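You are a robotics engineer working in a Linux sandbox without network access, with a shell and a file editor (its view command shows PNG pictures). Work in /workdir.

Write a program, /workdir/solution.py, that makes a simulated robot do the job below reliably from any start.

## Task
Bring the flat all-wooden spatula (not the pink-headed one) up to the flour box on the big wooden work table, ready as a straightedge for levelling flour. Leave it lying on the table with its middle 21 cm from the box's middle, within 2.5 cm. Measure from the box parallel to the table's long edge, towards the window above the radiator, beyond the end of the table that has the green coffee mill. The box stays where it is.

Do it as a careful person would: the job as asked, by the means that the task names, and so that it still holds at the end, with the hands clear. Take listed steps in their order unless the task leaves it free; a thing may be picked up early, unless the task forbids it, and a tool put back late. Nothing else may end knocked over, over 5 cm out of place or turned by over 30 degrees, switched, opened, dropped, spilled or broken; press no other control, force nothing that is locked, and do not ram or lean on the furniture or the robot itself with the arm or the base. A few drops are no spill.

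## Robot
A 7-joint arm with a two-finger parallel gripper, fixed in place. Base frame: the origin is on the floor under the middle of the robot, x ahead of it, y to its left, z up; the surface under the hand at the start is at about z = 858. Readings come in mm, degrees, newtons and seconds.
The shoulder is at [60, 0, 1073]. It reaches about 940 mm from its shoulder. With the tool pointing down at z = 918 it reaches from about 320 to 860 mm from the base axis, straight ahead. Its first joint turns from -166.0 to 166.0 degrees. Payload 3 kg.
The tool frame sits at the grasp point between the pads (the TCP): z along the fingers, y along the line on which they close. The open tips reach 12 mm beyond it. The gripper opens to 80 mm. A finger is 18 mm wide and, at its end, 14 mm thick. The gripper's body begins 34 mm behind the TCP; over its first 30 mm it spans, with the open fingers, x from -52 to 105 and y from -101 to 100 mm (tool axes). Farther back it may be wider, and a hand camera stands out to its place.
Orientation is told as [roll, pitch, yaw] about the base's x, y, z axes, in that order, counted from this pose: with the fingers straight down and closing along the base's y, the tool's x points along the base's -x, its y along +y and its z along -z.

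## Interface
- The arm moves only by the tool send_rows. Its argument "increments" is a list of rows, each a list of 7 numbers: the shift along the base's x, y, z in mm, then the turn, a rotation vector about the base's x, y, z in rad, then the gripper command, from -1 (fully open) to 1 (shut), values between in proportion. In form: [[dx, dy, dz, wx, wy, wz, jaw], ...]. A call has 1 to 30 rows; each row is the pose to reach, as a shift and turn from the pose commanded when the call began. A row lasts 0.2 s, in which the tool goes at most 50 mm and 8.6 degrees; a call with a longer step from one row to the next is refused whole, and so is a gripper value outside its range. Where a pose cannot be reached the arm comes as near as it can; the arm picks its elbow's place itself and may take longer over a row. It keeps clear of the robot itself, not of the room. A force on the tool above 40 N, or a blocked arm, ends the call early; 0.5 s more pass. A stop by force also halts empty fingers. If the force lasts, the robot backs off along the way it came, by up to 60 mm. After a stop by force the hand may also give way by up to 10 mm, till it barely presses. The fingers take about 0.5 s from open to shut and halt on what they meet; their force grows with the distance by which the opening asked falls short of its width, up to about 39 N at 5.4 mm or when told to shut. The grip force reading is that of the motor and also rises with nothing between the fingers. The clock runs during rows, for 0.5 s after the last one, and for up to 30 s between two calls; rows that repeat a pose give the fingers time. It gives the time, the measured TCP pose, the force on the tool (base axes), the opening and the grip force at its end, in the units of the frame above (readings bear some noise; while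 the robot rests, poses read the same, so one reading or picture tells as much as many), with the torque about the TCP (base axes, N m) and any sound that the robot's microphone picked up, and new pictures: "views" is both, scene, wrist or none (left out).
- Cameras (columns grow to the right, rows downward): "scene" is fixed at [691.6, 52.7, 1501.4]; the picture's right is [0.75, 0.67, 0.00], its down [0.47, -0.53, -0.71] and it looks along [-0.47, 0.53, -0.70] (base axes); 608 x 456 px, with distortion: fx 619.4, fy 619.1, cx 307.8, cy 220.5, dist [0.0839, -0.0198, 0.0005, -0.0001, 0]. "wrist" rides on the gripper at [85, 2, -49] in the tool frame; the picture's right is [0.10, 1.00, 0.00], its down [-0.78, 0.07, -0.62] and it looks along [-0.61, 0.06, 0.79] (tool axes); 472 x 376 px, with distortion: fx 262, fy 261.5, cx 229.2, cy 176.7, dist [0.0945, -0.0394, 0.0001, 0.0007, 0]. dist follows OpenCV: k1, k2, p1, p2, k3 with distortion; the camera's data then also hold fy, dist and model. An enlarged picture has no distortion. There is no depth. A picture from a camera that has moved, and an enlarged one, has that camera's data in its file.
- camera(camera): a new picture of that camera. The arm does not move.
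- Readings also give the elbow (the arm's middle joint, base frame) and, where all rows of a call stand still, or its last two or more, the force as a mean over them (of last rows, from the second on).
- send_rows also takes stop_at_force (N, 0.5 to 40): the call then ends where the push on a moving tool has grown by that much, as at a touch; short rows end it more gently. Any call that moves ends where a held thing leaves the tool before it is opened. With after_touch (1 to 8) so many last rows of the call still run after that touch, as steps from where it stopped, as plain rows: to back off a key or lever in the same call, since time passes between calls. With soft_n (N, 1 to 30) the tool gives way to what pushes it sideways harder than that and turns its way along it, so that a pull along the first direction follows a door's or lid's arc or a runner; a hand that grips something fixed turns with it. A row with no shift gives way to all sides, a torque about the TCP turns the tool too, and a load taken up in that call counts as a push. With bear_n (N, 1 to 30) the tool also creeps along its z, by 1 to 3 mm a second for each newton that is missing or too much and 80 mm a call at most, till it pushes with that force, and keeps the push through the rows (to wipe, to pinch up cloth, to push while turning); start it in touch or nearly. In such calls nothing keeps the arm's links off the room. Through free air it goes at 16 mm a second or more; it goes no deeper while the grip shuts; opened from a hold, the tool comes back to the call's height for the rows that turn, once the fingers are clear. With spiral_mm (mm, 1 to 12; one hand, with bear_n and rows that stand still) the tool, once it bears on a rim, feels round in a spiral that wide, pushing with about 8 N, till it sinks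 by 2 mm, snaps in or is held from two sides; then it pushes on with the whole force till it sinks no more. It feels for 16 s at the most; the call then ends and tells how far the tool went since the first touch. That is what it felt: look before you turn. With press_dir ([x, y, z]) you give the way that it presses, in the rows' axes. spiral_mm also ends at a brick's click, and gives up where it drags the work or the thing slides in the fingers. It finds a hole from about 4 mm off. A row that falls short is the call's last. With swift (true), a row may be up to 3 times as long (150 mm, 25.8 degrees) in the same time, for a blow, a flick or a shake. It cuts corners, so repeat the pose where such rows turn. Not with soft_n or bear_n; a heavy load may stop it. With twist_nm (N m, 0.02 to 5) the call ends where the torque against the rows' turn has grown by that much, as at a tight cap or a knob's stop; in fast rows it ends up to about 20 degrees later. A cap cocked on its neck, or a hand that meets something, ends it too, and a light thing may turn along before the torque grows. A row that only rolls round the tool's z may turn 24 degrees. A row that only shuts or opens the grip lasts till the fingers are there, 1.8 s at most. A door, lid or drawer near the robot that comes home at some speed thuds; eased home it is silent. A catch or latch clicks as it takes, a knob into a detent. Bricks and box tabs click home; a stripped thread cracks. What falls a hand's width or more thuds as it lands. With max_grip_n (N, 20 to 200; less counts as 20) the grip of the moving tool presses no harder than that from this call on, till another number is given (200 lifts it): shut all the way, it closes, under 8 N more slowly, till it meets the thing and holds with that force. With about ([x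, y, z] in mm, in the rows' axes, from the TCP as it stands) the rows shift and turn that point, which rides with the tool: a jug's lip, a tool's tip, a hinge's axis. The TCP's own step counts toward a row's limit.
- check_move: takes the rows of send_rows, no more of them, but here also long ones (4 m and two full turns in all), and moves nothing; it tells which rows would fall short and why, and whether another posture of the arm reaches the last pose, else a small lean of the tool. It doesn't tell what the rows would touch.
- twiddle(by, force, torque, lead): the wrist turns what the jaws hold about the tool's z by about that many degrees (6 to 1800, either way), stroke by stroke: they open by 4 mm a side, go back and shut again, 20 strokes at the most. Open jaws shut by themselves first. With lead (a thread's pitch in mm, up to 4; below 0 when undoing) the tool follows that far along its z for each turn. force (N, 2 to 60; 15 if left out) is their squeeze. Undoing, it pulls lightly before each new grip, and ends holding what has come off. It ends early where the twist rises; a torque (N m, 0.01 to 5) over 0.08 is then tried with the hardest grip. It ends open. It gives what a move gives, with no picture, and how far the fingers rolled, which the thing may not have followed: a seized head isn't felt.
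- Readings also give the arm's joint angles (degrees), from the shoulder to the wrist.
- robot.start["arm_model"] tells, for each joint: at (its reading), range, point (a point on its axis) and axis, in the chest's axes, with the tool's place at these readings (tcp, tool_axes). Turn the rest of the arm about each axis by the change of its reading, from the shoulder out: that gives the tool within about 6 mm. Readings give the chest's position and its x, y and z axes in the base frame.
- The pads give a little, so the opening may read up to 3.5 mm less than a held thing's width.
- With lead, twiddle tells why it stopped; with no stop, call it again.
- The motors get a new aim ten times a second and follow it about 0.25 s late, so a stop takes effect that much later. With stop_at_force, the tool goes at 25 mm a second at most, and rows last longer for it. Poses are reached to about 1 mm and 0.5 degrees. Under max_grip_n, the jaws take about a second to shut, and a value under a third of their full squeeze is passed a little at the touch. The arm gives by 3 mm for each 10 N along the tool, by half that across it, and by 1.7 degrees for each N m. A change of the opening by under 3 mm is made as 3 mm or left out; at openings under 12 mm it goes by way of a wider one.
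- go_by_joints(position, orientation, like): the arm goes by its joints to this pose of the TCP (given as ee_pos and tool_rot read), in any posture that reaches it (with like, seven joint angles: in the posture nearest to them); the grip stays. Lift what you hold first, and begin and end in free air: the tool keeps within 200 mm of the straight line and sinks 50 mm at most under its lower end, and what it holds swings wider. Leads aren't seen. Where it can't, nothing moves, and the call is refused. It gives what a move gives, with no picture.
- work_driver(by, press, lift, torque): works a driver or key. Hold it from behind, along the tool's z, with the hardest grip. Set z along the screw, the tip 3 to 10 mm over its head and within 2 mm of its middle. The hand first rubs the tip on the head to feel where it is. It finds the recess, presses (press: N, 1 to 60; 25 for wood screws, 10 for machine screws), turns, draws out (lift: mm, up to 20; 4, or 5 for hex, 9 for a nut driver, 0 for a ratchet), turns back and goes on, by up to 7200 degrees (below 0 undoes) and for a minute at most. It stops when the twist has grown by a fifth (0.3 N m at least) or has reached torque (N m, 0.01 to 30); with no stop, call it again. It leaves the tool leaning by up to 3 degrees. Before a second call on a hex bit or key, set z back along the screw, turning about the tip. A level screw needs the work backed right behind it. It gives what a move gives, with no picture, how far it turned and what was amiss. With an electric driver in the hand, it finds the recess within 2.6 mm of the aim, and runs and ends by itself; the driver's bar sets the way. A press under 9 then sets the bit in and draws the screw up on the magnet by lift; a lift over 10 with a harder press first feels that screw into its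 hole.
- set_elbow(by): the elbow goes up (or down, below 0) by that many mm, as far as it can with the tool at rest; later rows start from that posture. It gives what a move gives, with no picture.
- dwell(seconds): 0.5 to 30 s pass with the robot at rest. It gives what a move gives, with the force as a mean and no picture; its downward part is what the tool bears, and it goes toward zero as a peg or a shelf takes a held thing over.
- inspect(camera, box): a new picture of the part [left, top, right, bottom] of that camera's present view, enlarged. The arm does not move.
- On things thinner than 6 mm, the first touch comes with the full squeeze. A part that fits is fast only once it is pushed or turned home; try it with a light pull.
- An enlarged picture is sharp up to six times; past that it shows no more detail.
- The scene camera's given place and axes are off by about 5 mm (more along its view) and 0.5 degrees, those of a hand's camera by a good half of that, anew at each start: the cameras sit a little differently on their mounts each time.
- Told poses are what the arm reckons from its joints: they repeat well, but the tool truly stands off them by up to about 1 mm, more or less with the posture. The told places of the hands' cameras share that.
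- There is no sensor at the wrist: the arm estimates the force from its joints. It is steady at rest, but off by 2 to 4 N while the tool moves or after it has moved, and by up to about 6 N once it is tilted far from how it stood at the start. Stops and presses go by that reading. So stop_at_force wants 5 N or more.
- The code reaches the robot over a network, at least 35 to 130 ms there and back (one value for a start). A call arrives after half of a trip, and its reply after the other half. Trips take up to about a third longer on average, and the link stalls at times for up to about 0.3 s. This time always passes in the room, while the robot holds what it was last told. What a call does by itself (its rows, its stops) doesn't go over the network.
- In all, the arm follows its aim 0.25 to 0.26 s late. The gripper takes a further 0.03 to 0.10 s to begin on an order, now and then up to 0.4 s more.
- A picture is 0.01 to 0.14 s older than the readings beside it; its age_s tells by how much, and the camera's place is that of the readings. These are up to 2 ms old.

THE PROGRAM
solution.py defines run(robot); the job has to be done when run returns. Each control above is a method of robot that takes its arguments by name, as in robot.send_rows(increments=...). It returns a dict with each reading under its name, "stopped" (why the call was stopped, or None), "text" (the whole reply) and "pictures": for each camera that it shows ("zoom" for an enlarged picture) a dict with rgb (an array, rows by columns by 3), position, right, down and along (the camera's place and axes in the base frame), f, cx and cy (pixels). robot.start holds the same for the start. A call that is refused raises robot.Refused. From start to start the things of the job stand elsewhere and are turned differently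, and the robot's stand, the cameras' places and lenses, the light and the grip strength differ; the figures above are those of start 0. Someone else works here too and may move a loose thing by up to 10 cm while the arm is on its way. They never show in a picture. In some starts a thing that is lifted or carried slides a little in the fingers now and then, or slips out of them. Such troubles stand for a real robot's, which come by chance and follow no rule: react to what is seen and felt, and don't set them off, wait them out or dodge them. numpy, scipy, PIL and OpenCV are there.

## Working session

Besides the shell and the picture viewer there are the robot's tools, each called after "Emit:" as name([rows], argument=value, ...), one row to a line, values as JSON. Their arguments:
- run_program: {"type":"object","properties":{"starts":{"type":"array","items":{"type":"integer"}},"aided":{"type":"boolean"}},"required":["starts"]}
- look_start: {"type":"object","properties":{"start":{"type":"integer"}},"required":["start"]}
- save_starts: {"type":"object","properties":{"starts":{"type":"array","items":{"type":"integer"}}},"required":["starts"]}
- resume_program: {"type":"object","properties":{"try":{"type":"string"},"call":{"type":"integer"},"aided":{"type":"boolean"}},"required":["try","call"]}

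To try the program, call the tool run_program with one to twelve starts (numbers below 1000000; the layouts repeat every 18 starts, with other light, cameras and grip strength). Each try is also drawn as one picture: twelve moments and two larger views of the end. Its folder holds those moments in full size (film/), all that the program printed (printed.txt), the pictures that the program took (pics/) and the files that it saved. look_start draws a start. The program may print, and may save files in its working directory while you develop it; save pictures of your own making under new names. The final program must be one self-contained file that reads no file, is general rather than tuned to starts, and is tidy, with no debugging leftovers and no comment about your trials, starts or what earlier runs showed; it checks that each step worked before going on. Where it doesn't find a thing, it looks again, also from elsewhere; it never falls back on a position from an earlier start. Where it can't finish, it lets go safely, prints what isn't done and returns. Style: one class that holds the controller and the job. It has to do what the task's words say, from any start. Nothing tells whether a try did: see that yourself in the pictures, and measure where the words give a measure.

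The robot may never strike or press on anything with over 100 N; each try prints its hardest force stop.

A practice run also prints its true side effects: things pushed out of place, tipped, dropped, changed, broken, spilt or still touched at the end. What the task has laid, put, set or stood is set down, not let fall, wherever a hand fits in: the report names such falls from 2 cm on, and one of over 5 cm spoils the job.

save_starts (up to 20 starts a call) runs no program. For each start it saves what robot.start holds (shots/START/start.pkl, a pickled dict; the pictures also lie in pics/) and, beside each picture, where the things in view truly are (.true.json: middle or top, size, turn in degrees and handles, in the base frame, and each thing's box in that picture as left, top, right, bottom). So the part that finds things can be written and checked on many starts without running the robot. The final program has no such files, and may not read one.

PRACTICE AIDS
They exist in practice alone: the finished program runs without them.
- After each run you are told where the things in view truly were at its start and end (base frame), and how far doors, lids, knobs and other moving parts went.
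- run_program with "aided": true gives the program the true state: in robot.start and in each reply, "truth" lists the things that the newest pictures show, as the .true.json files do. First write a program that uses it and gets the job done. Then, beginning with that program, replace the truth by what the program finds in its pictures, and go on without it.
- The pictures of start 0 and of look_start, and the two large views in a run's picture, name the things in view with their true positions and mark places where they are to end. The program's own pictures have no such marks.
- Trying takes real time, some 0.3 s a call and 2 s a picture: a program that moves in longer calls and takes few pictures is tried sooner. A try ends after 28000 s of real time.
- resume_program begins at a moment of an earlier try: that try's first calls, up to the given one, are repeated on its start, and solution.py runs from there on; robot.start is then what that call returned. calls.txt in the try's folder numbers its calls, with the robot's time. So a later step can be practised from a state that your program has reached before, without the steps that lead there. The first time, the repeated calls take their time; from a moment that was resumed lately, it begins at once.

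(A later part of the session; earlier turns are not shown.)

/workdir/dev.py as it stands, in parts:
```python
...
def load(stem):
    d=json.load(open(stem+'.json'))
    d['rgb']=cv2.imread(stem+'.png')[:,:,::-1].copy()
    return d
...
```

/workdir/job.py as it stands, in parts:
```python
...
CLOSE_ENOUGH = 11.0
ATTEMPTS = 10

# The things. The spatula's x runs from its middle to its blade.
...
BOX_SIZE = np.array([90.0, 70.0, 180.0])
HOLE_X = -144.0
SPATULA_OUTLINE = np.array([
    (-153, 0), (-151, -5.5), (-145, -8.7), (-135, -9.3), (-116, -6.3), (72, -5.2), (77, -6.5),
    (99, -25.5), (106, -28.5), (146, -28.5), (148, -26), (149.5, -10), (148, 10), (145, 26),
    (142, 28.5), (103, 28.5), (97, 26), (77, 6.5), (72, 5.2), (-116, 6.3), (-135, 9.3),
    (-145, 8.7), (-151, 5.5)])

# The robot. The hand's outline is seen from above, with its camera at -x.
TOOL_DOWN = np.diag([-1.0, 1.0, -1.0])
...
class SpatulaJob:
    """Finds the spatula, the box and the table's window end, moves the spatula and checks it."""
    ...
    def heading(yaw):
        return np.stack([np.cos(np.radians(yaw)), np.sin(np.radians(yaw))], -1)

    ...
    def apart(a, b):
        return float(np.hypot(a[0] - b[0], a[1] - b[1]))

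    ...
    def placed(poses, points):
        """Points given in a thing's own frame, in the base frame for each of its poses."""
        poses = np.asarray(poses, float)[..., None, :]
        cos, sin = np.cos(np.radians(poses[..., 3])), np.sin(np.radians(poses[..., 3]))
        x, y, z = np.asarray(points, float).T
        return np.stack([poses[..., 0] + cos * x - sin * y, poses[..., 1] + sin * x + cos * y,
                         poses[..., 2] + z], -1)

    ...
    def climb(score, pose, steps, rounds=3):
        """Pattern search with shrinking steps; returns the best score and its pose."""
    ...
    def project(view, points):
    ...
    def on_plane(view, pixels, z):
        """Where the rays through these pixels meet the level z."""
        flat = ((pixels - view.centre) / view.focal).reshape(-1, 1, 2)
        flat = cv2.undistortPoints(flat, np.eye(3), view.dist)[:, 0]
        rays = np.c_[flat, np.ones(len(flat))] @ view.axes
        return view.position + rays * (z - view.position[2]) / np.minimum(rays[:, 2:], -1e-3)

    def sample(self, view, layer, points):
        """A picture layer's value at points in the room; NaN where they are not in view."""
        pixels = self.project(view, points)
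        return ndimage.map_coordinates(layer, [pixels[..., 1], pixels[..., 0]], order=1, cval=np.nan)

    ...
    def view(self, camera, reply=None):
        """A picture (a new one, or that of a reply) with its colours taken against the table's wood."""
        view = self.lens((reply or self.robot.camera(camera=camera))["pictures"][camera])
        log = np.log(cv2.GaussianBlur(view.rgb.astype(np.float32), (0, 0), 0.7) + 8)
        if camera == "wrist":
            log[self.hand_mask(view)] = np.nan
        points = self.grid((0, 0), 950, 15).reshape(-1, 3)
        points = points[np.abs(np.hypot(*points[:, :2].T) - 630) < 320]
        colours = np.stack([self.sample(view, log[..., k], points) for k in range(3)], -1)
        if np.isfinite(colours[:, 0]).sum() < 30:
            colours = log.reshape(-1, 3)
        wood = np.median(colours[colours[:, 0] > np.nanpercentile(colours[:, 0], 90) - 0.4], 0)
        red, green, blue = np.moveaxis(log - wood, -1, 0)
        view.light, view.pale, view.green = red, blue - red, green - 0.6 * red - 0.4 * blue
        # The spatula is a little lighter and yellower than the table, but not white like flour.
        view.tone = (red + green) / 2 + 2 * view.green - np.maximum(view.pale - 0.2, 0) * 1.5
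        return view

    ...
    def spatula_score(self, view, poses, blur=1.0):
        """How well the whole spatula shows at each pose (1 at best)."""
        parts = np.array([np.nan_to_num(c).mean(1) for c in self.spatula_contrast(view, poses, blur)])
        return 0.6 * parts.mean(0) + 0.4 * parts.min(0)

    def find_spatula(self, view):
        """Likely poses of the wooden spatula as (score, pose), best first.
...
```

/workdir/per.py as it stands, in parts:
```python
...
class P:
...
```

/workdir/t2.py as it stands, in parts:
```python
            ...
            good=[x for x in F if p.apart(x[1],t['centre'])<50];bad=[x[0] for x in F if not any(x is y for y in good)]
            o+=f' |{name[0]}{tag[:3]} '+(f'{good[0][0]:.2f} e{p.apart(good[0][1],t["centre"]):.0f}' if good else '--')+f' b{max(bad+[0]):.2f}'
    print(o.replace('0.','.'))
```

```bash
cd /workdir && sed -n 255,455p job.py; cat t4.py; ls -la runs/006_start0; cat runs/006_start0/printed.txt | head -20
```

```text
            for i, j, t in itertools.product((-1, 1), (-1, 1), np.linspace(-0.8, 0.8, 6)):
                edges.append(((i * a + j * b + t * along + [0, 0, 1]) * BOX_SIZE / 2, i * a, j * b))
        points, *faces = np.moveaxis(np.array(edges), 1, 0)
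        spots = self.placed(poses, points)
        rays = spots - view.position
        one, other = (self.placed(poses, points + face) - spots for face in faces)
        rim = (one * rays).sum(-1) * (other * rays).sum(-1) < 0
        out = np.cross(np.cross(one, other), rays)
        out *= np.sign((out * (one + other)).sum(-1, keepdims=True))
        pixel = np.linalg.norm(rays, axis=-1, keepdims=True) / view.focal[0]
        out *= 1.3 * blur * pixel / (np.linalg.norm(out, axis=-1, keepdims=True) + 1e-9)
        inside, outside = (self.sample(view, view.pale, p[rim]) for p in (spots - out, spots + out))
        contrast = np.zeros(rim.shape)
        contrast[rim] = np.nan_to_num(np.tanh((inside - outside) / 0.2))
        sides, shown = contrast.reshape(-1, 12, 6).mean(2), rim[:, ::6]
        return 0.8 * sides.sum(1) / np.maximum(shown.sum(1), 1) + 0.2 * np.where(shown, sides, 1).min(1)

    def find_box(self, view):
        """Likely poses of the box as (score, pose), best first."""
        points = self.grid((0, 0), 1250, 10).reshape(-1, 3)
        points = points[(np.hypot(*points[:, :2].T) < 1250) & (points[:, :2] @ self.heading(self.across) > 250)]
        pale = np.clip(np.nan_to_num(view.pale) / 0.3, 0, 1) * (view.light > -0.9)
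        points = points[self.sample(view, cv2.blur(pale, (3, 3)), points + [0, 0, 60]) > 0.2]
        poses = np.c_[points, np.full(len(points), self.across + 90)]
        core = self.placed(poses, list(itertools.product((-25, 25), (-20, 20), range(10, 180, 40))))
        poses = poses[np.nan_to_num(self.sample(view, pale, core), nan=0.5).mean(1) > 0.6]
        scores = self.box_score(view, poses, 4.0)
        fits = []
        while len(poses) and len(fits) < 3:
            pose = poses[np.argmax(scores)]
            others = np.hypot(*(poses - pose)[:, :2].T) > 80
            poses, scores = poses[others], scores[others]
            pose = max((self.climb(lambda p: self.box_score(view, p, 3.0), pose + [0, 0, 0, turn], (8, 8, 0, 8), 2)
                        for turn in (0, 60, 120)), key=lambda fit: fit[0])[1]
            fits.append(self.climb(lambda p: self.box_score(view, p), pose, (3, 3, 3, 3)))
        return sorted(fits, key=lambda fit: -fit[0])

    def box_has_moved(self):
        """Whether the scene camera shows the box somewhere else than it last was."""
        before = self.box if self.box_in_scene is None else self.box_in_scene
        for score, pose in self.find_box(self.view("scene")):
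            if score > 0.7 and self.apart(pose, self.box) < 160:
                self.box_in_scene = pose
                return self.apart(pose, before) > 35
        return False

    # ------------------------------------------------------------------ the spatula

    def spatula_contrast(self, view, poses, blur):
        """Contrast along each side of the handle and of the blade, and round the hanging hole."""
        points, normals = self.trace(SPATULA_OUTLINE, 120, z=6.0)
        reach = blur * max(1.5, np.linalg.norm(poses[0, :3] - view.position) / view.focal[0])
        hole = np.tile([HOLE_X, 0, 10], (12, 1))
        ring = hole + 6.5 * np.c_[self.heading(np.arange(0, 360, 30)), np.zeros(12)]
        wood = self.placed(poses, np.r_[points - min(reach, 4.5) * normals, ring])
        beside = self.placed(poses, np.r_[points + reach * normals, hole])
        step = self.sample(view, view.tone, wood) - self.sample(view, view.tone, beside)
        rim = np.tanh(step[:, :-12] / 0.1)
        part = 2 * (points[:, 0] > 72) + (points[:, 1] > 0)
        return [rim[:, part == k] for k in range(4)] + [np.tanh(step[:, -12:] / 0.4)]

    def spatula_score(self, view, poses, blur=1.0):
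        """How well the whole spatula shows at each pose (1 at best)."""
        parts = np.array([np.nan_to_num(c).mean(1) for c in self.spatula_contrast(view, poses, blur)])
        return 0.6 * parts.mean(0) + 0.4 * parts.min(0)

    def find_spatula(self, view):
        """Likely poses of the wooden spatula as (score, pose), best first.

        Its outline is swung round each dark spot that could be the hanging hole.
        """
        light = np.nan_to_num(view.light)
        disc = cv2.getStructuringElement(cv2.MORPH_ELLIPSE, (15, 15))
        dark = cv2.GaussianBlur(cv2.morphologyEx(light, cv2.MORPH_BLACKHAT, disc), (0, 0), 1.2)
        peaks = (dark == ndimage.maximum_filter(dark, 9)) & (dark > 0.1)
        rows, columns = np.nonzero(peaks & (cv2.blur(light, (21, 21)) > -0.9))
        if not len(rows):
            return []
        holes = self.on_plane(view, np.c_[columns, rows][np.argsort(-dark[rows, columns])], self.table_z + 10)
        yaws = np.arange(0, 360, 1.5)
        guesses = []
        for hole in holes[np.hypot(*holes[:, :2].T) < 1100][:150]:
            poses = np.c_[hole[:2] - HOLE_X * self.heading(yaws), np.full(len(yaws), self.table_z), yaws]
            scores = self.spatula_score(view, poses, 2.0)
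            guesses.append((scores.max(), poses[np.argmax(scores)]))
        fits = []
        for _, pose in sorted(guesses, key=lambda fit: -fit[0])[:6]:
            _, pose = self.climb(lambda p: self.spatula_score(view, p, 2.0), pose, (3, 3, 0, 1.2), 2)
            score, pose = self.climb(lambda p: self.spatula_score(view, p), pose, (2, 2, 0, 0.8))
            blade = self.placed(pose, list(itertools.product((100, 115, 130), (-12, 0, 12), (6,))))
            if np.median(self.sample(view, view.green, blade)) > -0.05:     # wood, not pink
                fits.append((score, pose))
        return sorted(fits, key=lambda fit: -fit[0])

    def spatula_nearby(self, expected):
        """The spatula's pose from the part that the lowered hand sees; None if it isn't as expected."""
        view = self.view("wrist")

        def score(poses):
            contrast = np.hstack(self.spatula_contrast(view, poses, 1.5))
            seen = np.maximum(np.isfinite(contrast).sum(1), 20)
            return np.nansum(contrast, 1) / seen - 0.002 * np.hypot(*(poses - expected)[:, :2].T)

        shifts = np.array(list(itertools.product(range(-60, 61, 3), range(-12, 13, 2), (0,), (-3, 0, 3))))
        poses = np.c_[self.placed(expected, shifts[:, :3]), expected[3] + shifts[:, 3]]
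        fit, pose = self.climb(score, poses[np.argmax(score(poses))], (1, 1, 0, 0.5), 2)
        return pose if fit > 0.4 and self.apart(pose, expected) < 25 else None

    # ------------------------------------------------------------------ the arm

    def tool_turn(self):
        return Rotation.from_euler("xyz", self.state["tool_rot"], degrees=True)

    def unwound(self, place, yaw):
        """The same yaw, counted the way that the wrist can turn to it at that place."""
        return self.bearing(place) + (yaw - self.bearing(place) + 135) % 360 - 135

    def hand_pose(self):
        place, (_, pitch, yaw) = self.state["ee_pos"], self.state["tool_rot"]
        return np.array([*place, self.unwound(place, yaw), pitch])

    def at_height(self, pose, height):
        return np.r_[pose[:2], self.table_z + height, pose[3:]]

    def stretch(self, pose):
        """Distance from the shoulder to the wrist for a pose of the hand."""
        lean = np.radians(pose[4])
        fingers = -np.r_[np.sin(lean) * self.heading(pose[3]), np.cos(lean)]
        flange = pose[:3] - WRIST_BACK * fingers - SHOULDER
        return float(np.hypot(np.linalg.norm(np.cross(flange, fingers)) - WRIST_ASIDE, flange @ fingers))

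    def drawn_in(self, pose):
        """The pose, drawn towards the shoulder as far as needed to be in reach."""
        while self.stretch(pose) > WRIST_REACH:
            pose = pose - np.r_[3 * self.heading(self.bearing(pose)), 0, 0, 0]
        return pose

    def rows(self, poses):
        back = self.tool_turn().inv()
        turns = [Rotation.from_euler("yz", [pose[4], pose[3]], degrees=True) * back for pose in poses]
        return [[*map(float, np.r_[pose[:3] - self.state["ee_pos"], turn.as_rotvec()]), self.jaw]
                for pose, turn in zip(poses, turns)]

    def move(self, goals, step=35.0, **limits):
        """Go straight from goal to goal, by at most `step` a row; returns whether the hand arrived."""
        path = [self.hand_pose()]
        for goal in goals:
            change = goal - path[-1]
            length = max(np.linalg.norm(change[:3]), 5 * np.linalg.norm(change[3:]))
            path += list(np.linspace(path[-1], goal, int(length / step) + 2)[1:])
        for first in range(1, len(path), 24):
            part = path[first:first + 24]
            self.state = self.robot.send_rows(increments=self.rows(part), views="none", **limits)
            if self.state["stopped"] or np.linalg.norm(part[-1][:3] - self.state["ee_pos"]) > 6:
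                return False
        return True

    def set_jaw(self, jaw):
        if jaw != self.jaw:
            self.jaw = jaw
            self.state = self.robot.send_rows(increments=[[0, 0, 0, 0, 0, 0, jaw]] * 3, views="none")

    def feel_down(self, pose, expected):
        """Lower the hand gently till it touches; returns how far above the expected height that was."""
        for _ in range(2):
            self.move([self.at_height(pose, expected - 9)], step=3, stop_at_force=TOUCH_FORCE)
            early = self.state["ee_pos"][2] - self.table_z - expected
            if early < 5:
                break
        return early

    def rise(self):
        """Take the empty hand straight up, clear of everything, and open it."""
        pose = self.hand_pose()
        height = pose[2] - self.table_z
        if height < CLEAR_HEIGHT - 10:
            levels = np.linspace(height, CLEAR_HEIGHT, int((CLEAR_HEIGHT - height) / 28) + 2)[1:]
            self.move([self.drawn_in(self.at_height(pose, level)) for level in levels])
            if self.state["ee_pos"][2] < self.table_z + BOX_SIZE[2] + 2 * FINGERTIP:
                raise RuntimeError("the hand cannot rise clear of the table")
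        self.set_jaw(OPEN)

    def travel(self, pose):
        """Go to a pose high above the table, with the elbow upright; returns whether the hand arrived."""
        self.rise()
        swing = self.bearing(pose)
        try:
            self.state = self.robot.go_by_joints(
                position=[*map(float, pose[:3])], orientation=[0.0, float(pose[4]), float((pose[3] + 180) % 360 - 180)],
                like=[swing, 0.0, 0.0, 110.0, 0.0, 70.0, float(swing - pose[3])])
        except self.robot.Refused:
            pass    # the straight move below then goes the whole way
        return self.move([pose])

    def look_at(self, place, height=0.0, turn=0.0):
        """A wrist view of a place from above, leaning out as far as the reach makes necessary."""
        yaw = self.bearing(place) + turn
        for pitch in range(12, -40, -3):
            back = (LOOK_HEIGHT - height) * np.tan(np.radians(29 - pitch))
            camera = np.r_[place[:2] - back * self.heading(yaw), self.table_z + LOOK_HEIGHT]
            tcp = camera + Rotation.from_euler("yz", [pitch, yaw], degrees=True).apply([90, 0, -50])
from per import *
import pickle,glob
p=P()
def rib(view,bearing,H,W,lo,hi):
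    side, up = np.meshgrid(np.arange(-600, 600, 1.5), np.arange(-360, -30, 1.5))
    ahead, left = p.heading(bearing), p.heading(bearing + 90)
    points = view.position + np.dstack([1000 * ahead + side[..., None] * left, up])
    wall = p.sample(view, np.log(view.rgb.mean(2) + 8), points)
    strips=ndimage.convolve1d(wall,np.ones(H)/H,axis=0)[::4]
    detail = strips - ndimage.gaussian_filter1d(strips, 8, axis=1, truncate=2)
    t=np.lib.stride_tricks.sliding_window_view(detail,W,axis=1)[:,::8].reshape(-1,W);t=t[np.isfinite(t).all(1)]
    w=np.abs(np.fft.rfft(t,1024))[:,lo:hi]**2*2/W**2
    s=w.max(1)/(t.var(1)+1e-5);k=s.argmax()
    return s[k],1024*1.5/(lo+w[k].argmax())
for f in sorted(glob.glob('runs/005*/log.pkl')):
    L=[l for l in pickle.load(open(f,'rb')) if l[0]!='n'];box=L[-1][2]['flour box'];n=box['yaw']-90;o=f.split('/')[1][9:]
    for par in ((24,128,36,200),(24,160,36,200),(16,192,36,200)):
      o+=' |'
      for tag,d,T in L:
        if tag[:3]=='rad':
            pic=d['pictures']['zoom'];v=SimpleNamespace(position=pic['position'],axes=np.array([pic['right'],pic['down'],pic['along']]),focal=np.array([pic['f']]*2),centre=np.array([pic['cx'],pic['cy']]),dist=np.zeros(5),rgb=pic['rgb'])
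            o+=' %.2f(%.0f)'%rib(v,n+np.sign(int(tag[3:]))*90,*par)
    print(o)
total 868
drwxr-xr-x  4 agent agent   4096 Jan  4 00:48 .
drwxr-xr-x 25 agent agent   4096 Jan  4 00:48 ..
-rw-r--r--  1 agent agent     38 Jan  1  1970 calls.txt
drwxr-xr-x  2 agent agent   4096 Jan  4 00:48 film
-rw-r--r--  1 agent agent 858219 Jan  1  1970 film.png
drwxr-xr-x  2 agent agent   4096 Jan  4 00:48 pics
-rw-r--r--  1 agent agent    430 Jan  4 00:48 printed.txt
-rw-r--r--  1 agent agent    245 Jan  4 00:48 solution.py
{'stopped': None, 'text': 'every row is in reach', 'every row is in reach': '', 'pictures': {}}
{'stopped': None, 'text': 'would fall short: row 2, 3 (row 2: the arm is stretched; short by 259.0 mm and 0.0 degrees; another posture of the arm reaches the last pose)', 'would fall short': 'row 2, 3 (row 2: the arm is stretched; short by 259.0 mm and 0.0 degrees; another posture of the arm reaches the last pose)', 'pictures': {}}
```

```bash
cd /workdir && cp job.py job_v0.py && cat > t5.py <<'EOF'
import job
from job import *
import pickle,glob
from multiprocessing import Pool
O0=job.SPATULA_OUTLINE.copy();H0=job.HOLE_X
def one(f):
    L=[l for l in pickle.load(open(f,'rb')) if l[0] in('spA','check')]
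    o=f.split('/')[1][9:]
    for tag,d,T in L:
        if 'wooden spatula' not in T: continue
        p=SpatulaJob(SimpleNamespace(start=d));v=p.view('wrist',d);t=T['wooden spatula'];p.table_z=t['foot_top_z'][0]
        job.SPATULA_OUTLINE=O0;job.HOLE_X=H0
        s,q=p.find_spatula(v)[0]
        res=[]
        for k in np.arange(0.95,1.021,0.01):
            job.SPATULA_OUTLINE=O0*k;job.HOLE_X=H0*k
            res.append((*p.climb(lambda x:p.spatula_score(v,x),q,(2,2,0,.5)),k))
        b=max(res,key=lambda r:r[0])
        o+=f' |{tag} {s:.2f} k{b[2]:.2f} {b[0]:.2f} d{np.round((b[1][:2]-t["centre"][:2])@p.heading(b[1][3]+np.array([0,90])).T,1)} {t["size"]}'
    return o
with Pool(8) as P: print('\n'.join(P.map(one,sorted(glob.glob('runs/00[45]*/log.pkl')))))
EOF
nproc; time python3 t5.py
```

```text
2
0 |spA 0.85 k1.00 0.85 d[-0.5  3. ] [297.0, 57.0, 11.0] |check 0.24 k0.97 0.28 d[-252.4   51.9] [297.0, 57.0, 11.0]
1 |spA 0.90 k1.00 0.90 d[-3.1  2.2] [297.0, 57.0, 11.0] |check 0.72 k0.98 0.76 d[-2.4 -3.7] [297.0, 57.0, 11.0]
2 |spA 0.50 k0.98 0.90 d[-3.2 -1.5] [297.0, 57.0, 11.0] |check 0.42 k0.96 0.66 d[ 5.3 -4.4] [297.0, 57.0, 11.0]
3 |spA 0.48 k0.97 0.81 d[-0.6  0.2] [297.0, 57.0, 11.0] |check 0.26 k1.01 0.26 d[-318.9   36.5] [297.0, 57.0, 11.0]
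4 |spA 0.62 k0.98 0.86 d[-1.6  3.9] [297.0, 57.0, 11.0] |check 0.18 k1.02 0.19 d[ -67.7 -303.4] [297.0, 57.0, 11.0]
5 |spA 0.59 k0.98 0.88 d[ 3.8 -1.6] [297.0, 57.0, 11.0] |check 0.58 k0.96 0.81 d[1.3 3.3] [297.0, 57.0, 11.0]
6 |spA 0.76 k1.00 0.77 d[-3.4 -1. ] [297.0, 57.0, 11.0] |check 0.74 k0.99 0.80 d[ 1.7 -2.3] [297.0, 57.0, 11.0]
10 |spA 0.49 k0.98 0.75 d[0.8 5.9] [297.0, 57.0, 11.0] |check 0.30 k0.97 0.31 d[718.2  95.7] [297.0, 57.0, 11.0]
11 |spA 0.52 k0.98 0.91 d[-0.7  5.8] [297.0, 57.0, 11.0]
13 |spA 0.40 k0.98 0.82 d[-1.6  4.8] [297.0, 57.0, 11.0] |check 0.23 k1.02 0.23 d[ 552.6 -376.9] [297.0, 57.0, 11.0]
14 |spA 0.72 k0.98 0.96 d[-1.3  2.1] [297.0, 57.0, 11.0]
15 |spA 0.89 k1.00 0.89 d[0.9 1.8] [297.0, 57.0, 11.0] |check 0.74 k0.98 0.85 d[-0.9  0.7] [297.0, 57.0, 11.0]
16 |spA 0.88 k0.99 0.89 d[ 0.1 -1.9] [297.0, 57.0, 11.0] |check 0.96 k0.99 0.98 d[ 2.2 -0.9] [297.0, 57.0, 11.0]
17
20 |spA 0.89 k0.99 0.91 d[2.1 4.7] [297.0, 57.0, 11.0] |check 0.88 k0.98 0.93 d[-4.   1.7] [297.0, 57.0, 11.0]
7 |spA 0.83 k0.99 0.87 d[ 0.8 -5.1] [297.0, 57.0, 11.0] |check 0.91 k0.99 0.97 d[5.  0.4] [297.0, 57.0, 11.0]
8 |spA 0.88 k0.99 0.88 d[-0.7  5.7] [297.0, 57.0, 11.0]
9 |spA 0.86 k1.00 0.86 d[ 1.5 -2.2] [297.0, 57.0, 11.0] |check 0.81 k0.99 0.84 d[2.4 0.7] [297.0, 57.0, 11.0]
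real	0m11.907s
user	0m22.302s
sys	0m0.452s
```

```bash
cd /workdir && python3 - <<'EOF'
s=open('job.py').read()
a=s.index('HOLE_X = -144.0');b=s.index('# The robot.')
s=s[:a]+'''HOLE_X = -140.5
SPATULA_OUTLINE = np.array([
    (-149.5, 0), (-147.5, -5.4), (-141.5, -8.6), (-131.5, -9.2), (-113, -6.2), (72, -5.1), (77, -6.4),
    (99, -25), (106, -28), (145, -28), (147, -25.5), (148.5, -10), (147, 10), (144, 25.5),
    (141, 28), (103, 28), (97, 25.5), (77, 6.4), (72, 5.1), (-113, 6.2), (-131.5, 9.2),
    (-141.5, 8.6), (-147.5, 5.4)])

'''+s[b:]
s=s.replace('''            _, pose = self.climb(lambda p: self.spatula_score(view, p, 2.0), pose, (3, 3, 0, 1.2), 2)
            score, pose = self.climb(lambda p: self.spatula_score(view, p), pose, (2, 2, 0, 0.8))
            blade = self.placed(pose, list(itertools.product((100, 115, 130), (-12, 0, 12), (6,))))
            if np.median(self.sample(view, view.green, blade)) > -0.05:     # wood, not pink
                fits.append((score, pose))
''','''            _, pose = self.climb(lambda p: self.spatula_score(view, p, 2.0), pose, (3, 3, 0, 1.2), 2)
            score, pose = self.climb(lambda p: self.spatula_score(view, p), pose, (2, 2, 3, 0.6))
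            blade = self.placed(pose, list(itertools.product((100, 115, 130), (-12, 0, 12), (6,))))
            if np.median(self.sample(view, view.green, blade)) > -0.08:     # wood, not pink
                pose[:3] = self.on_plane(view, self.project(view, pose[:3]), self.table_z)
                fits.append((score, pose))
''')
s=s.replace("(red + green) / 2 + 2 * view.green -","(red + green) / 2 + GW * view.green -").replace("ATTEMPTS = 10","ATTEMPTS = 10\nGW = 1")
open('job.py','w').write(s)
EOF
cat > t5.py <<'EOF'
import job
from job import *
import pickle,glob
from multiprocessing import Pool
def one(f):
    L=[l for l in pickle.load(open(f,'rb')) if l[0] in('start','spA','check')]
    o=f.split('/')[1][9:]
    for tag,d,T in L:
        if 'wooden spatula' not in T: continue
        o+=' |'+tag[:3]
        for gw in (0,1,2):
          job.GW=gw
          p=SpatulaJob(SimpleNamespace(start=d));v=p.view('wrist' if tag!='start' else 'scene',d);t=T['wooden spatula'];p.table_z=t['foot_top_z'][0]
          F=p.find_spatula(v)
          good=[x for x in F if p.apart(x[1],t['centre'])<50];bad=[x[0] for x in F if not any(x is y for y in good)]
          o+=(f' {good[0][0]:.2f}' if good else ' --')+f'/{max(bad+[0]):.2f}'
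        o+=f' e{p.apart(good[0][1],t["centre"]):.0f}' if good else ''
    return o.replace('0.','.')
with Pool(2) as P: print('\n'.join(P.map(one,sorted(glob.glob('runs/00[45]*/log.pkl')))))
EOF
time python3 t5.py
```

```text
0 |sta .80/.27 .80/.27 .81/.28 e7 |spA .82/.35 .84/.34 .84/.35 e4 |che --/.23 --/.24 --/.24
1 |sta .76/.38 .80/.39 .84/.40 e10 |spA .84/.40 .87/.40 .90/.40 e5 |che .67/.23 .72/.28 .76/.28 e5
2 |sta .87/.31 .89/.33 .91/.29 e10 |spA .88/.23 .89/.24 .90/.24 e5 |che .66/.24 .66/.25 .67/.24 e5
3 |sta .59/.35 .61/.33 .63/.33 e9 |spA .75/.25 .78/.30 .81/.32 e2 |che --/.24 --/.26 --/.28
4 |sta .58/.31 .60/.29 .62/.34 e12 |spA .82/.32 .84/.29 .86/.00 e5 |che --/.24 --/.24 --/.24
5 |sta .87/.25 .88/.23 .89/.24 e10 |spA .84/.22 .87/.24 .88/.26 e3 |che .83/.22 .82/.22 .81/.24 e3
6 |sta .80/.27 .80/.27 .74/.29 e11 |spA .81/.34 .79/.35 .77/.51 e5 |che .85/.25 .83/.25 .80/.27 e2
10 |sta .85/.17 .82/.31 .80/.32 e7 |spA .79/.29 .77/.29 .75/.32 e6 |che --/.35 --/.33 --/.31
11 |sta .97/.26 .97/.29 .97/.30 e16 |spA .91/.28 .91/.28 .91/.29 e6
13 |sta .60/.30 .57/.30 .54/.30 e3 |spA .84/.21 .83/.23 .81/.26 e5 |che --/.21 --/.23 --/.24
14 |sta .74/.30 .80/.29 .85/.31 e5 |spA .90/.27 .94/.30 .96/.32 e4
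15 |sta .70/.31 .73/.31 .75/.32 e14 |spA .84/.25 .87/.28 .88/.29 e1 |che .81/.25 .83/.27 .85/.27 e2
16 |sta .81/.34 .83/.30 .85/.32 e9 |spA .84/.24 .87/.24 .89/.25 e2 |che .97/.40 .98/.40 .98/.40 e1
17 |sta .55/.30 .55/.32 .56/.33 e9
20 |sta .78/.36 .79/.34 .82/.37 e4 |spA .88/.24 .89/.25 .90/.25 e5 |che .91/.23 .92/.25 .93/.28 e6
7 |sta .60/.34 .62/.44 .64/.44 e13 |spA .81/.25 .84/.26 .87/.28 e5 |che .88/.24 .94/.24 .97/.25 e4
8 |sta .87/.00 .91/.00 .94/.00 e14 |spA .85/.18 .87/.17 .88/.20 e6
9 |sta .70/.39 .68/.40 .67/.39 e18 |spA .87/.21 .87/.24 .86/.25 e2 |che .86/.22 .85/.24 .84/.25 e1
real	0m51.216s
user	1m38.365s
sys	0m0.214s
```

```bash
cd /workdir && sed -i '/^GW = 1$/d; s/ + GW \* view.green -/ + view.green -/' job.py && cat job.py tail.py > solution.py && python3 -c "import solution"
```

```text
(no output)
```

Emit:
run_program(starts=[0,1,12])

```text
start 0: the program ran to its end; ended at 60 s after 46 calls; force stops 1, the hardest at 40 N; side effects: none; picture: runs/007_start0/film.png
truly, at the start (base frame, mm): wooden spatula middle [322.0, 462.0, 864.0], turned 80.0 degrees; work table top [780.0, 639.0, 858.0], turned 97.0 degrees; timer dial middle [553.0, 233.0, 909.0], turned to 0.0 degrees (shut 0.0, open 330.0); wind-up timer middle [553.0, 233.0, 878.0], turned -76.0 degrees; flour box middle [507.0, 781.0, 948.0], turned 97.0 degrees
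truly, at the end (base frame, mm): wooden spatula middle [533.0, 571.0, 864.0], turned 56.0 degrees; work table top [780.0, 639.0, 858.0], turned 97.0 degrees; flour box middle [507.0, 781.0, 948.0], turned 97.0 degrees
truly, parts that move: timer dial turns from 0 (shut) to 330 (open) degrees: 0 at the start, 0 to 0 on the way, 0 at the end
Done: the spatula lies 2 mm from its place by the flour box.

start 1: the program ran to its end; ended at 64 s after 47 calls; force stops 0; side effects: none; picture: runs/007_start1/film.png
truly, at the start (base frame, mm): wooden spatula middle [497.0, 128.0, 858.0], turned 89.0 degrees; work table top [842.0, 497.0, 852.0], turned 88.0 degrees; timer dial middle [641.0, 127.0, 903.0], turned to 0.0 degrees (shut 0.0, open 330.0); wind-up timer middle [641.0, 127.0, 872.0], turned -149.0 degrees; cheese cube middle [647.0, -42.0, 872.0], turned 101.0 degrees; cheese cube middle [683.0, -35.0, 872.0], turned 101.0 degrees; cheese cube middle [654.0, -78.0, 872.0], turned 101.0 degrees; saucer middle [669.0, -56.0, 864.0], turned -33.0 degrees; cheese cube middle [690.0, -71.0, 872.0], turned 101.0 degrees; stewed apple piece middle [407.0, -169.0, 868.0], turned 97.0 degrees
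truly, at the end (base frame, mm): wooden spatula middle [563.0, 502.0, 858.0], turned 125.0 degrees; work table top [842.0, 497.0, 852.0], turned 88.0 degrees; flour box middle [573.0, 714.0, 942.0], turned 88.0 degrees; timer dial middle [641.0, 127.0, 903.0], turned to 0.0 degrees (shut 0.0, open 330.0); wind-up timer middle [641.0, 127.0, 872.0], turned -149.0 degrees
truly, parts that move: timer dial turns from 0 (shut) to 330 (open) degrees: 0 at the start, 0 to 0 on the way, 0 at the end; mill paddle turns from 0 (shut) to 360 (open) degrees: -0 at the start, -0 to -0 on the way, -0 at the end; food mill crank turns from 0 (shut) to 360 (open) degrees: -0 at the start, -0 to -0 on the way, -0 at the end
Done: the spatula lies 0 mm from its place by the flour box.

start 12: the program ran to its end; ended at 79 s after 63 calls; force stops 0; side effects: none; picture: runs/007_start12/film.png
truly, at the start (base frame, mm): wooden spatula middle [297.0, 311.0, 875.0], turned 85.0 degrees; work table top [794.0, 568.0, 869.0], turned 92.0 degrees
truly, at the end (base frame, mm): wooden spatula middle [297.0, 311.0, 875.0], turned 85.0 degrees; work table top [794.0, 568.0, 869.0], turned 92.0 degrees; bean measure middle [685.0, -325.0, 907.0], turned -178.0 degrees
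truly, parts that move: timer dial turns from 0 (shut) to 330 (open) degrees: 0 at the start, 0 to 0 on the way, 0 at the end; food mill crank turns from 0 (shut) to 360 (open) degrees: -0 at the start, -0 to -0 on the way, -0 at the end; coffee mill crank turns from 0 (shut) to 360 (open) degrees: 0 at the start, 0 to 0 on the way, 0 at the end; grater pusher turns from 0 (shut) to 80 (open) degrees: 80 at the start, 80 to 80 on the way, 80 at the end; grater drum turns from 0 (shut) to 360 (open) degrees: 0 at the start, 0 to 0 on the way, 0 at the end; mill paddle turns from 0 (shut) to 360 (open) degrees: -0 at the start, -0 to -0 on the way, -0 at the end
Not done: the flour box was not found.
```

```bash
cd /workdir && cut -c1-260 runs/007_start0/trace.txt
```

```text
0.0 view ['scene', '.'] -> v0  [0.0]
0.0 view ['wrist', '.'] -> v1  [0.0]
0.0 plank_direction [['v0', 'v1']] -> 96.5  [0.3]
0.0 set_jaw [-1.0] -> None [287.4, 439.8, 1138.3, 0.0, 0.0] q[61, -11, 1, 121, 0, 70, 62] o79.9  [0.0]
3.6 move  -> True [476.9, 54.4, 1197.7, -63.5, -37.9] q[-2, -31, 20, 136, -29, 70, 89] o79.9  [0.0]
3.6 view ['wrist'] -> v2  [0.0]
3.6 ribbing ['v', -83.5] -> 0.96  [0.0]
3.6 set_jaw [-1.0] -> None [476.9, 54.4, 1197.7, -63.5, -37.9] q[-2, -31, 20, 136, -29, 70, 89] o79.9  [0.0]
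9.6 move  -> True [476.5, 55.1, 1198.7, 76.2, -38.2] q[15, -32, -19, 136, 30, 69, -87] o79.9  [0.0]
9.6 view ['wrist'] -> v3  [0.0]
9.6 ribbing ['v', 96.5] -> 0.3  [0.0]
9.6 find_box ['v0'] -> [[0.7, [504.0, 776.5, 856.5, 101.2]], [0.35, [451.0, 976.8, 851.2, 189.2]], [0.29, [483.0, 872.2, 849.0, 101.0]]]  [0.1]
9.6 find_box ['v1'] -> [[0.4, [506.2, 780.8, 857.2, 96.5]], [0.21, [900.5, 589.8, 855.8, 195.0]], [0.15, [582.5, 846.0, 874.5, 95.8]]]  [0.1]
9.6 find_box ['v2'] -> [[0.52, [1206.0, -226.2, 870.8, 140.5]], [0.33, [1184.8, -354.2, 852.0, 148.8]], [0.22, [888.5, -378.0, 852.0, 158.5]]]  [0.3]
9.6 find_box ['v3'] -> [[0.82, [515.5, 784.0, 854.2, 88.5]], [0.47, [427.0, 704.8, 846.0, 94.0]], [0.42, [335.2, 668.8, 854.2, 96.8]]]  [0.2]
9.6 find_spatula ['v0'] -> [[0.8, [320.3, 455.1, 858.0, 79.5]], [0.27, [-233.9, 837.8, 858.0, 264.2]], [0.26, [28.0, 754.5, 858.0, 95.4]]]  [0.8]
9.6 find_spatula ['v1'] -> [[0.85, [318.6, 460.1, 858.0, 79.8]], [0.56, [317.9, 455.0, 858.0, 79.8]], [0.28, [324.0, 486.5, 858.0, 82.4]]]  [0.7]
9.6 set_jaw [-1.0] -> None [476.5, 55.1, 1198.7, 76.2, -38.2] q[15, -32, -19, 136, 30, 69, -87] o79.9  [0.0]
15.9 move  -> True [419.7, 619.2, 1223.1, 59.8, -15.1] q[60, 21, -1, 72, 0, 72, 0] o79.9  [0.0]
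15.9 view ['wrist'] -> v4  [0.0]
15.9 look_at [[515.5, 784.0, 854.2, 88.5], 90.0, 0.0] -> v4  [0.0]
15.9 find_box ['v4'] -> [[0.93, [506.0, 776.8, 858.0, 96.2]], [0.39, [566.5, 827.5, 867.0, 134.8]], [0.33, [261.0, 1064.2, 855.0, 223.0]]]  [0.1]
15.9 set_jaw [-1.0] -> None [419.7, 619.2, 1223.1, 59.8, -15.1] q[60, 21, -1, 72, 0, 72, 0] o79.9  [0.0]
19.7 move  -> True [468.1, 457.4, 1197.9, 60.3, 0.0] q[52, 10, -4, 88, 1, 83, -12] o79.9  [0.0]
19.7 view ['wrist'] -> v5  [0.0]
19.7 look_at [[529.8, 568.1]] -> v5  [0.0]
19.7 plank_direction [['v4', 'v5']] -> 96.5  [0.2]
19.7 find_spatula ['v5'] -> [[0.32, [173.3, 1039.8, 858.0, 103.0]], [0.31, [176.3, 944.8, 858.0, 90.0]], [0.24, [164.8, 1069.8, 858.0, 90.0]]]  [0.7]
19.7 view ['scene'] -> v6  [0.0]
19.7 find_spatula ['v6'] -> [[0.81, [320.4, 455.8, 858.0, 79.5]], [0.26, [-105.6, 452.3, 858.0, 154.8]], [0.25, [-482.4, 523.3, 858.0, 339.0]]]  [0.7]
19.7 set_jaw [-1.0] -> None [468.1, 457.4, 1197.9, 60.3, 0.0] q[52, 10, -4, 88, 1, 83, -12] o79.9  [0.0]
24.3 move  -> True [238.3, 362.7, 1198.0, 50.4, 0.3] q[62, -28, 2, 128, 1, 80, 12] o79.9  [0.0]
24.3 view ['wrist'] -> v7  [0.0]
24.3 look_at [[318.6, 460.1, 858.0, 79.8], 0.0, -10] -> v7  [0.0]
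24.3 find_spatula ['v7'] -> [[0.84, [320.6, 457.1, 858.0, 80.1]], [0.25, [58.7, 669.6, 858.0, 103.2]], [0.25, [71.9, 573.3, 858.0, 90.0]]]  [0.7]
24.3 map_clutter [['v4', 'v5', 'v7']] -> None 256.17474119441306 [0.1]
24.3 measure [[[515.5, 784.0, 854.2, 88.5], [504.0, 776.5, 856.5, 101.2], [1206.0, -226.2, 870.8, 140.5]], [[318.6, 460.1, 858.0, 79.8], [320.3, 455.1, 858.0, 79.5], [317.9, 455.0, 858.0, 79.8]]] -> [320.6, 457.1, 858.0, 80.1] [[506.5, 776.8, 858.0, 96.2], 858
24.3 set_jaw [-1.0] -> None [238.3, 362.7, 1198.0, 50.4, 0.3] q[62, -28, 2, 128, 1, 80, 12] o79.9  [0.0]
27.9 move  -> True [306.0, 373.1, 1122.3, 80.0, 0.0] q[53, -20, 3, 132, 1, 68, -24] o79.9  [0.0]
27.9 plan [[320.6, 457.1, 858.0, 80.1], [530.3, 568.1]] -> {'cost': 0.27, 'grip': [-85, 1], 'pick': [306.0, 373.4, 870.5, 80.1, 0.0], 'put': [482.9, 497.5, 870.5, 56.1, 0.0], 'middle': 85, 'body': '..', 'via': [306.0, 373.4, 870.5, 80.1, 0.0]}  [0.2]
29.4 set_jaw [-0.2] -> None [306.0, 373.1, 1122.3, 80.0, 0.0] q[53, -20, 3, 132, 1, 68, -24] o48.1  [0.0]
31.2 move  -> True [305.7, 373.9, 938.6, 80.0, 0.0] q[52, -5, 5, 146, 1, 38, -24] o48.1  [0.0]
33.6 move  -> True [306.2, 373.6, 895.6, 80.0, 0.0] q[52, 1, 5, 147, 0, 32, -23] o48.1  [0.0]
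33.6 view ['wrist'] -> v8  [0.0]
33.6 spatula_nearby [[320.6, 457.1, 858.0, 80.1]] -> [321.6, 456.1, 858.0, 80.6] [0.81, [321.6, 456.1, 858.0, 80.6]] [0.0]
36.3 move  -> False [305.7, 373.1, 870.3, 80.5, 0.0] q[51, 5, 5, 148, -1, 27, -23] o48.1 stopped in row 11: the force on the tool passed its limit at [0.0]
36.3 feel_down [[306.0, 373.4, 870.5, 80.1, 0.0], 12.5] -> -0.2  [0.0]
37.1 move  -> True [305.8, 373.0, 871.7, 80.0, 0.0] q[51, 5, 5, 148, -1, 28, -23] o48.1  [0.0]
37.1 view ['wrist'] -> v9  [0.0]
37.1 spatula_nearby [[320.6, 457.1, 857.8, 80.1]] -> [320.6, 457.3, 857.8, 80.8] [0.71, [320.6, 457.3, 857.8, 80.8]] [0.0]
38.7 set_jaw [1.0] -> None [305.8, 373.0, 871.6, 80.0, 0.0] q[51, 5, 5, 148, -1, 28, -23] o11.2  [0.0]
38.7 view ['wrist'] -> v10  [0.0]
38.7 spatula_nearby [[320.6, 456.7, 857.8, 80.0]] -> [320.6, 456.7, 857.8, 80.2] [1.0, [320.6, 456.7, 857.8, 80.2]] [0.0]
38.7 check_grip [{'cost': 0.27, 'grip': [-85, 1], 'pick': [306.0, 373.4, 871.6, 80.1, 0.0], 'put': [482.9, 497.5, 871.6, 56.1, 0.0], 'middle': 85.0, 'body': '..', 'via': [306.0, 373.4, 871.6, 80.1, 0.0]}, 0.0] -> True  [0.0]
38.7 pick_up [{'cost': 0.27, 'grip': [-85, 1], 'pick': [306.0, 373.4, 871.6, 80.1, 0.0], 'put': [482.9, 497.5, 871.6, 56.1, 0.0], 'middle': 85.0, 'body': '..', 'via': [306.0, 373.4, 871.6, 80.1, 0.0]}, [320.6, 457.1, 858.0, 80.1]] -> True  [0.2]
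38.7 view ['scene'] -> v11  [0.0]
38.7 find_box ['v11'] -> [[0.7, [504.0, 776.5, 856.3, 101.2]], [0.27, [483.0, 875.2, 854.0, 100.2]], [0.22, [258.2, 400.2, 869.0, 99.8]]]  [0.1]
38.7 box_has_moved [] -> False  [0.1]
40.5 move  -> True [306.1, 373.1, 894.2, 80.0, 0.1] q[51, 1, 5, 148, 0, 31, -23] o11.2  [0.0]
44.2 move  -> True [482.6, 498.0, 893.6, 56.3, -0.2] q[49, 30, 1, 104, 0, 46, -6] o11.2  [0.0]
44.2 view ['wrist'] -> v12  [0.0]
44.2 spatula_nearby [[529.8, 568.7, 879.8, 56.3]] -> [532.1, 569.1, 879.8, 55.8] [0.89, [532.1, 569.1, 879.8, 55.8]] [0.0]
44.2 check_grip [{'cost': 0.27, 'grip': [-85, 1], 'pick': [306.0, 373.4, 871.6, 80.1, 0.0], 'put': [482.0, 496.2, 871.6, 56.1, 0.0], 'middle': 86.61, 'body': '..', 'via': [306.0, 373.4, 871.6, 80.1, 0.0]}, 22.0] -> True  [0.0]
45.1 move  -> True [482.8, 496.4, 893.4, 56.3, -0.2] q[49, 30, 1, 104, 0, 46, -6] o11.2  [0.0]
47.8 move  -> False [482.1, 496.1, 871.5, 55.8, 0.3] q[49, 32, 1, 104, 0, 44, -6] o11.2 stopped in row 11: the force on the tool changed by as much  [0.0]
47.8 feel_down [[482.0, 496.2, 871.6, 56.1, 0.0], 13.8] -> -0.1  [0.0]
47.8 carry [{'cost': 0.27, 'grip': [-85, 1], 'pick': [306.0, 373.4, 871.6, 80.1, 0.0], 'put': [482.0, 496.2, 871.6, 56.1, 0.0], 'middle': 86.61, 'body': '..', 'via': [306.0, 373.4, 871.6, 80.1, 0.0]}] -> None  [0.1]
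49.2 set_jaw [-0.2] -> None [482.1, 496.1, 871.5, 55.8, 0.2] q[49, 32, 1, 104, 0, 44, -6] o48.2  [0.0]
50.4 move  -> True [481.8, 496.1, 891.6, 55.8, 0.4] q[49, 30, 1, 104, -1, 47, -5] o48.2  [0.0]
52.8 move  -> True [481.3, 496.2, 1122.7, 55.8, 0.2] q[47, 17, 3, 88, -1, 75, -6] o48.2  [0.0]
54.2 set_jaw [-1.0] -> None [481.3, 496.1, 1122.9, 55.8, 0.2] q[47, 17, 3, 88, -1, 75, -6] o79.9  [0.0]
54.2 set_jaw [-1.0] -> None [481.3, 496.1, 1122.9, 55.8, 0.2] q[47, 17, 3, 88, -1, 75, -6] o79.9  [0.0]
56.1 move  -> True [412.4, 611.2, 1222.3, 59.9, -14.9] q[61, 18, -2, 76, 1, 71, 0] o79.9  [0.0]
56.1 view ['wrist'] -> v13  [0.0]
56.1 look_at [[506.5, 776.8, 858.0, 96.2], 90.0, 0.0] -> v13  [0.0]
56.1 find_box ['v13'] -> [[0.93, [505.2, 776.0, 859.3, 95.0]], [0.37, [571.0, 834.0, 860.0, 134.5]], [0.33, [252.5, 1071.2, 851.0, 33.8]]]  [0.1]
56.1 set_jaw [-1.0] -> None [412.4, 611.2, 1222.3, 59.9, -14.9] q[61, 18, -2, 76, 1, 71, 0] o79.9  [0.0]
59.8 move  -> True [466.5, 457.7, 1197.7, 60.5, 0.0] q[53, 9, -5, 88, 1, 83, -13] o79.9  [0.0]
59.8 view ['wrist'] -> v14  [0.0]
59.8 look_at [[529.0, 567.3]] -> v14  [0.0]
59.8 find_spatula ['v14'] -> [[0.81, [531.1, 566.4, 857.8, 55.4]], [0.43, [522.4, 557.6, 857.8, 57.6]], [0.38, [176.9, 915.7, 857.8, 90.4]]]  [0.5]
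59.8 map_clutter [['v13', 'v14']] -> None 265.898047427052 [0.1]
59.8 measure [[[506.5, 776.8, 858.0, 96.2]], [[530.8, 567.7, 871.5]]] -> [531.1, 566.4, 857.8, 55.4] [[506.2, 776.5, 858.8, 96.0], 857.8, 6.5] [0.7]
```

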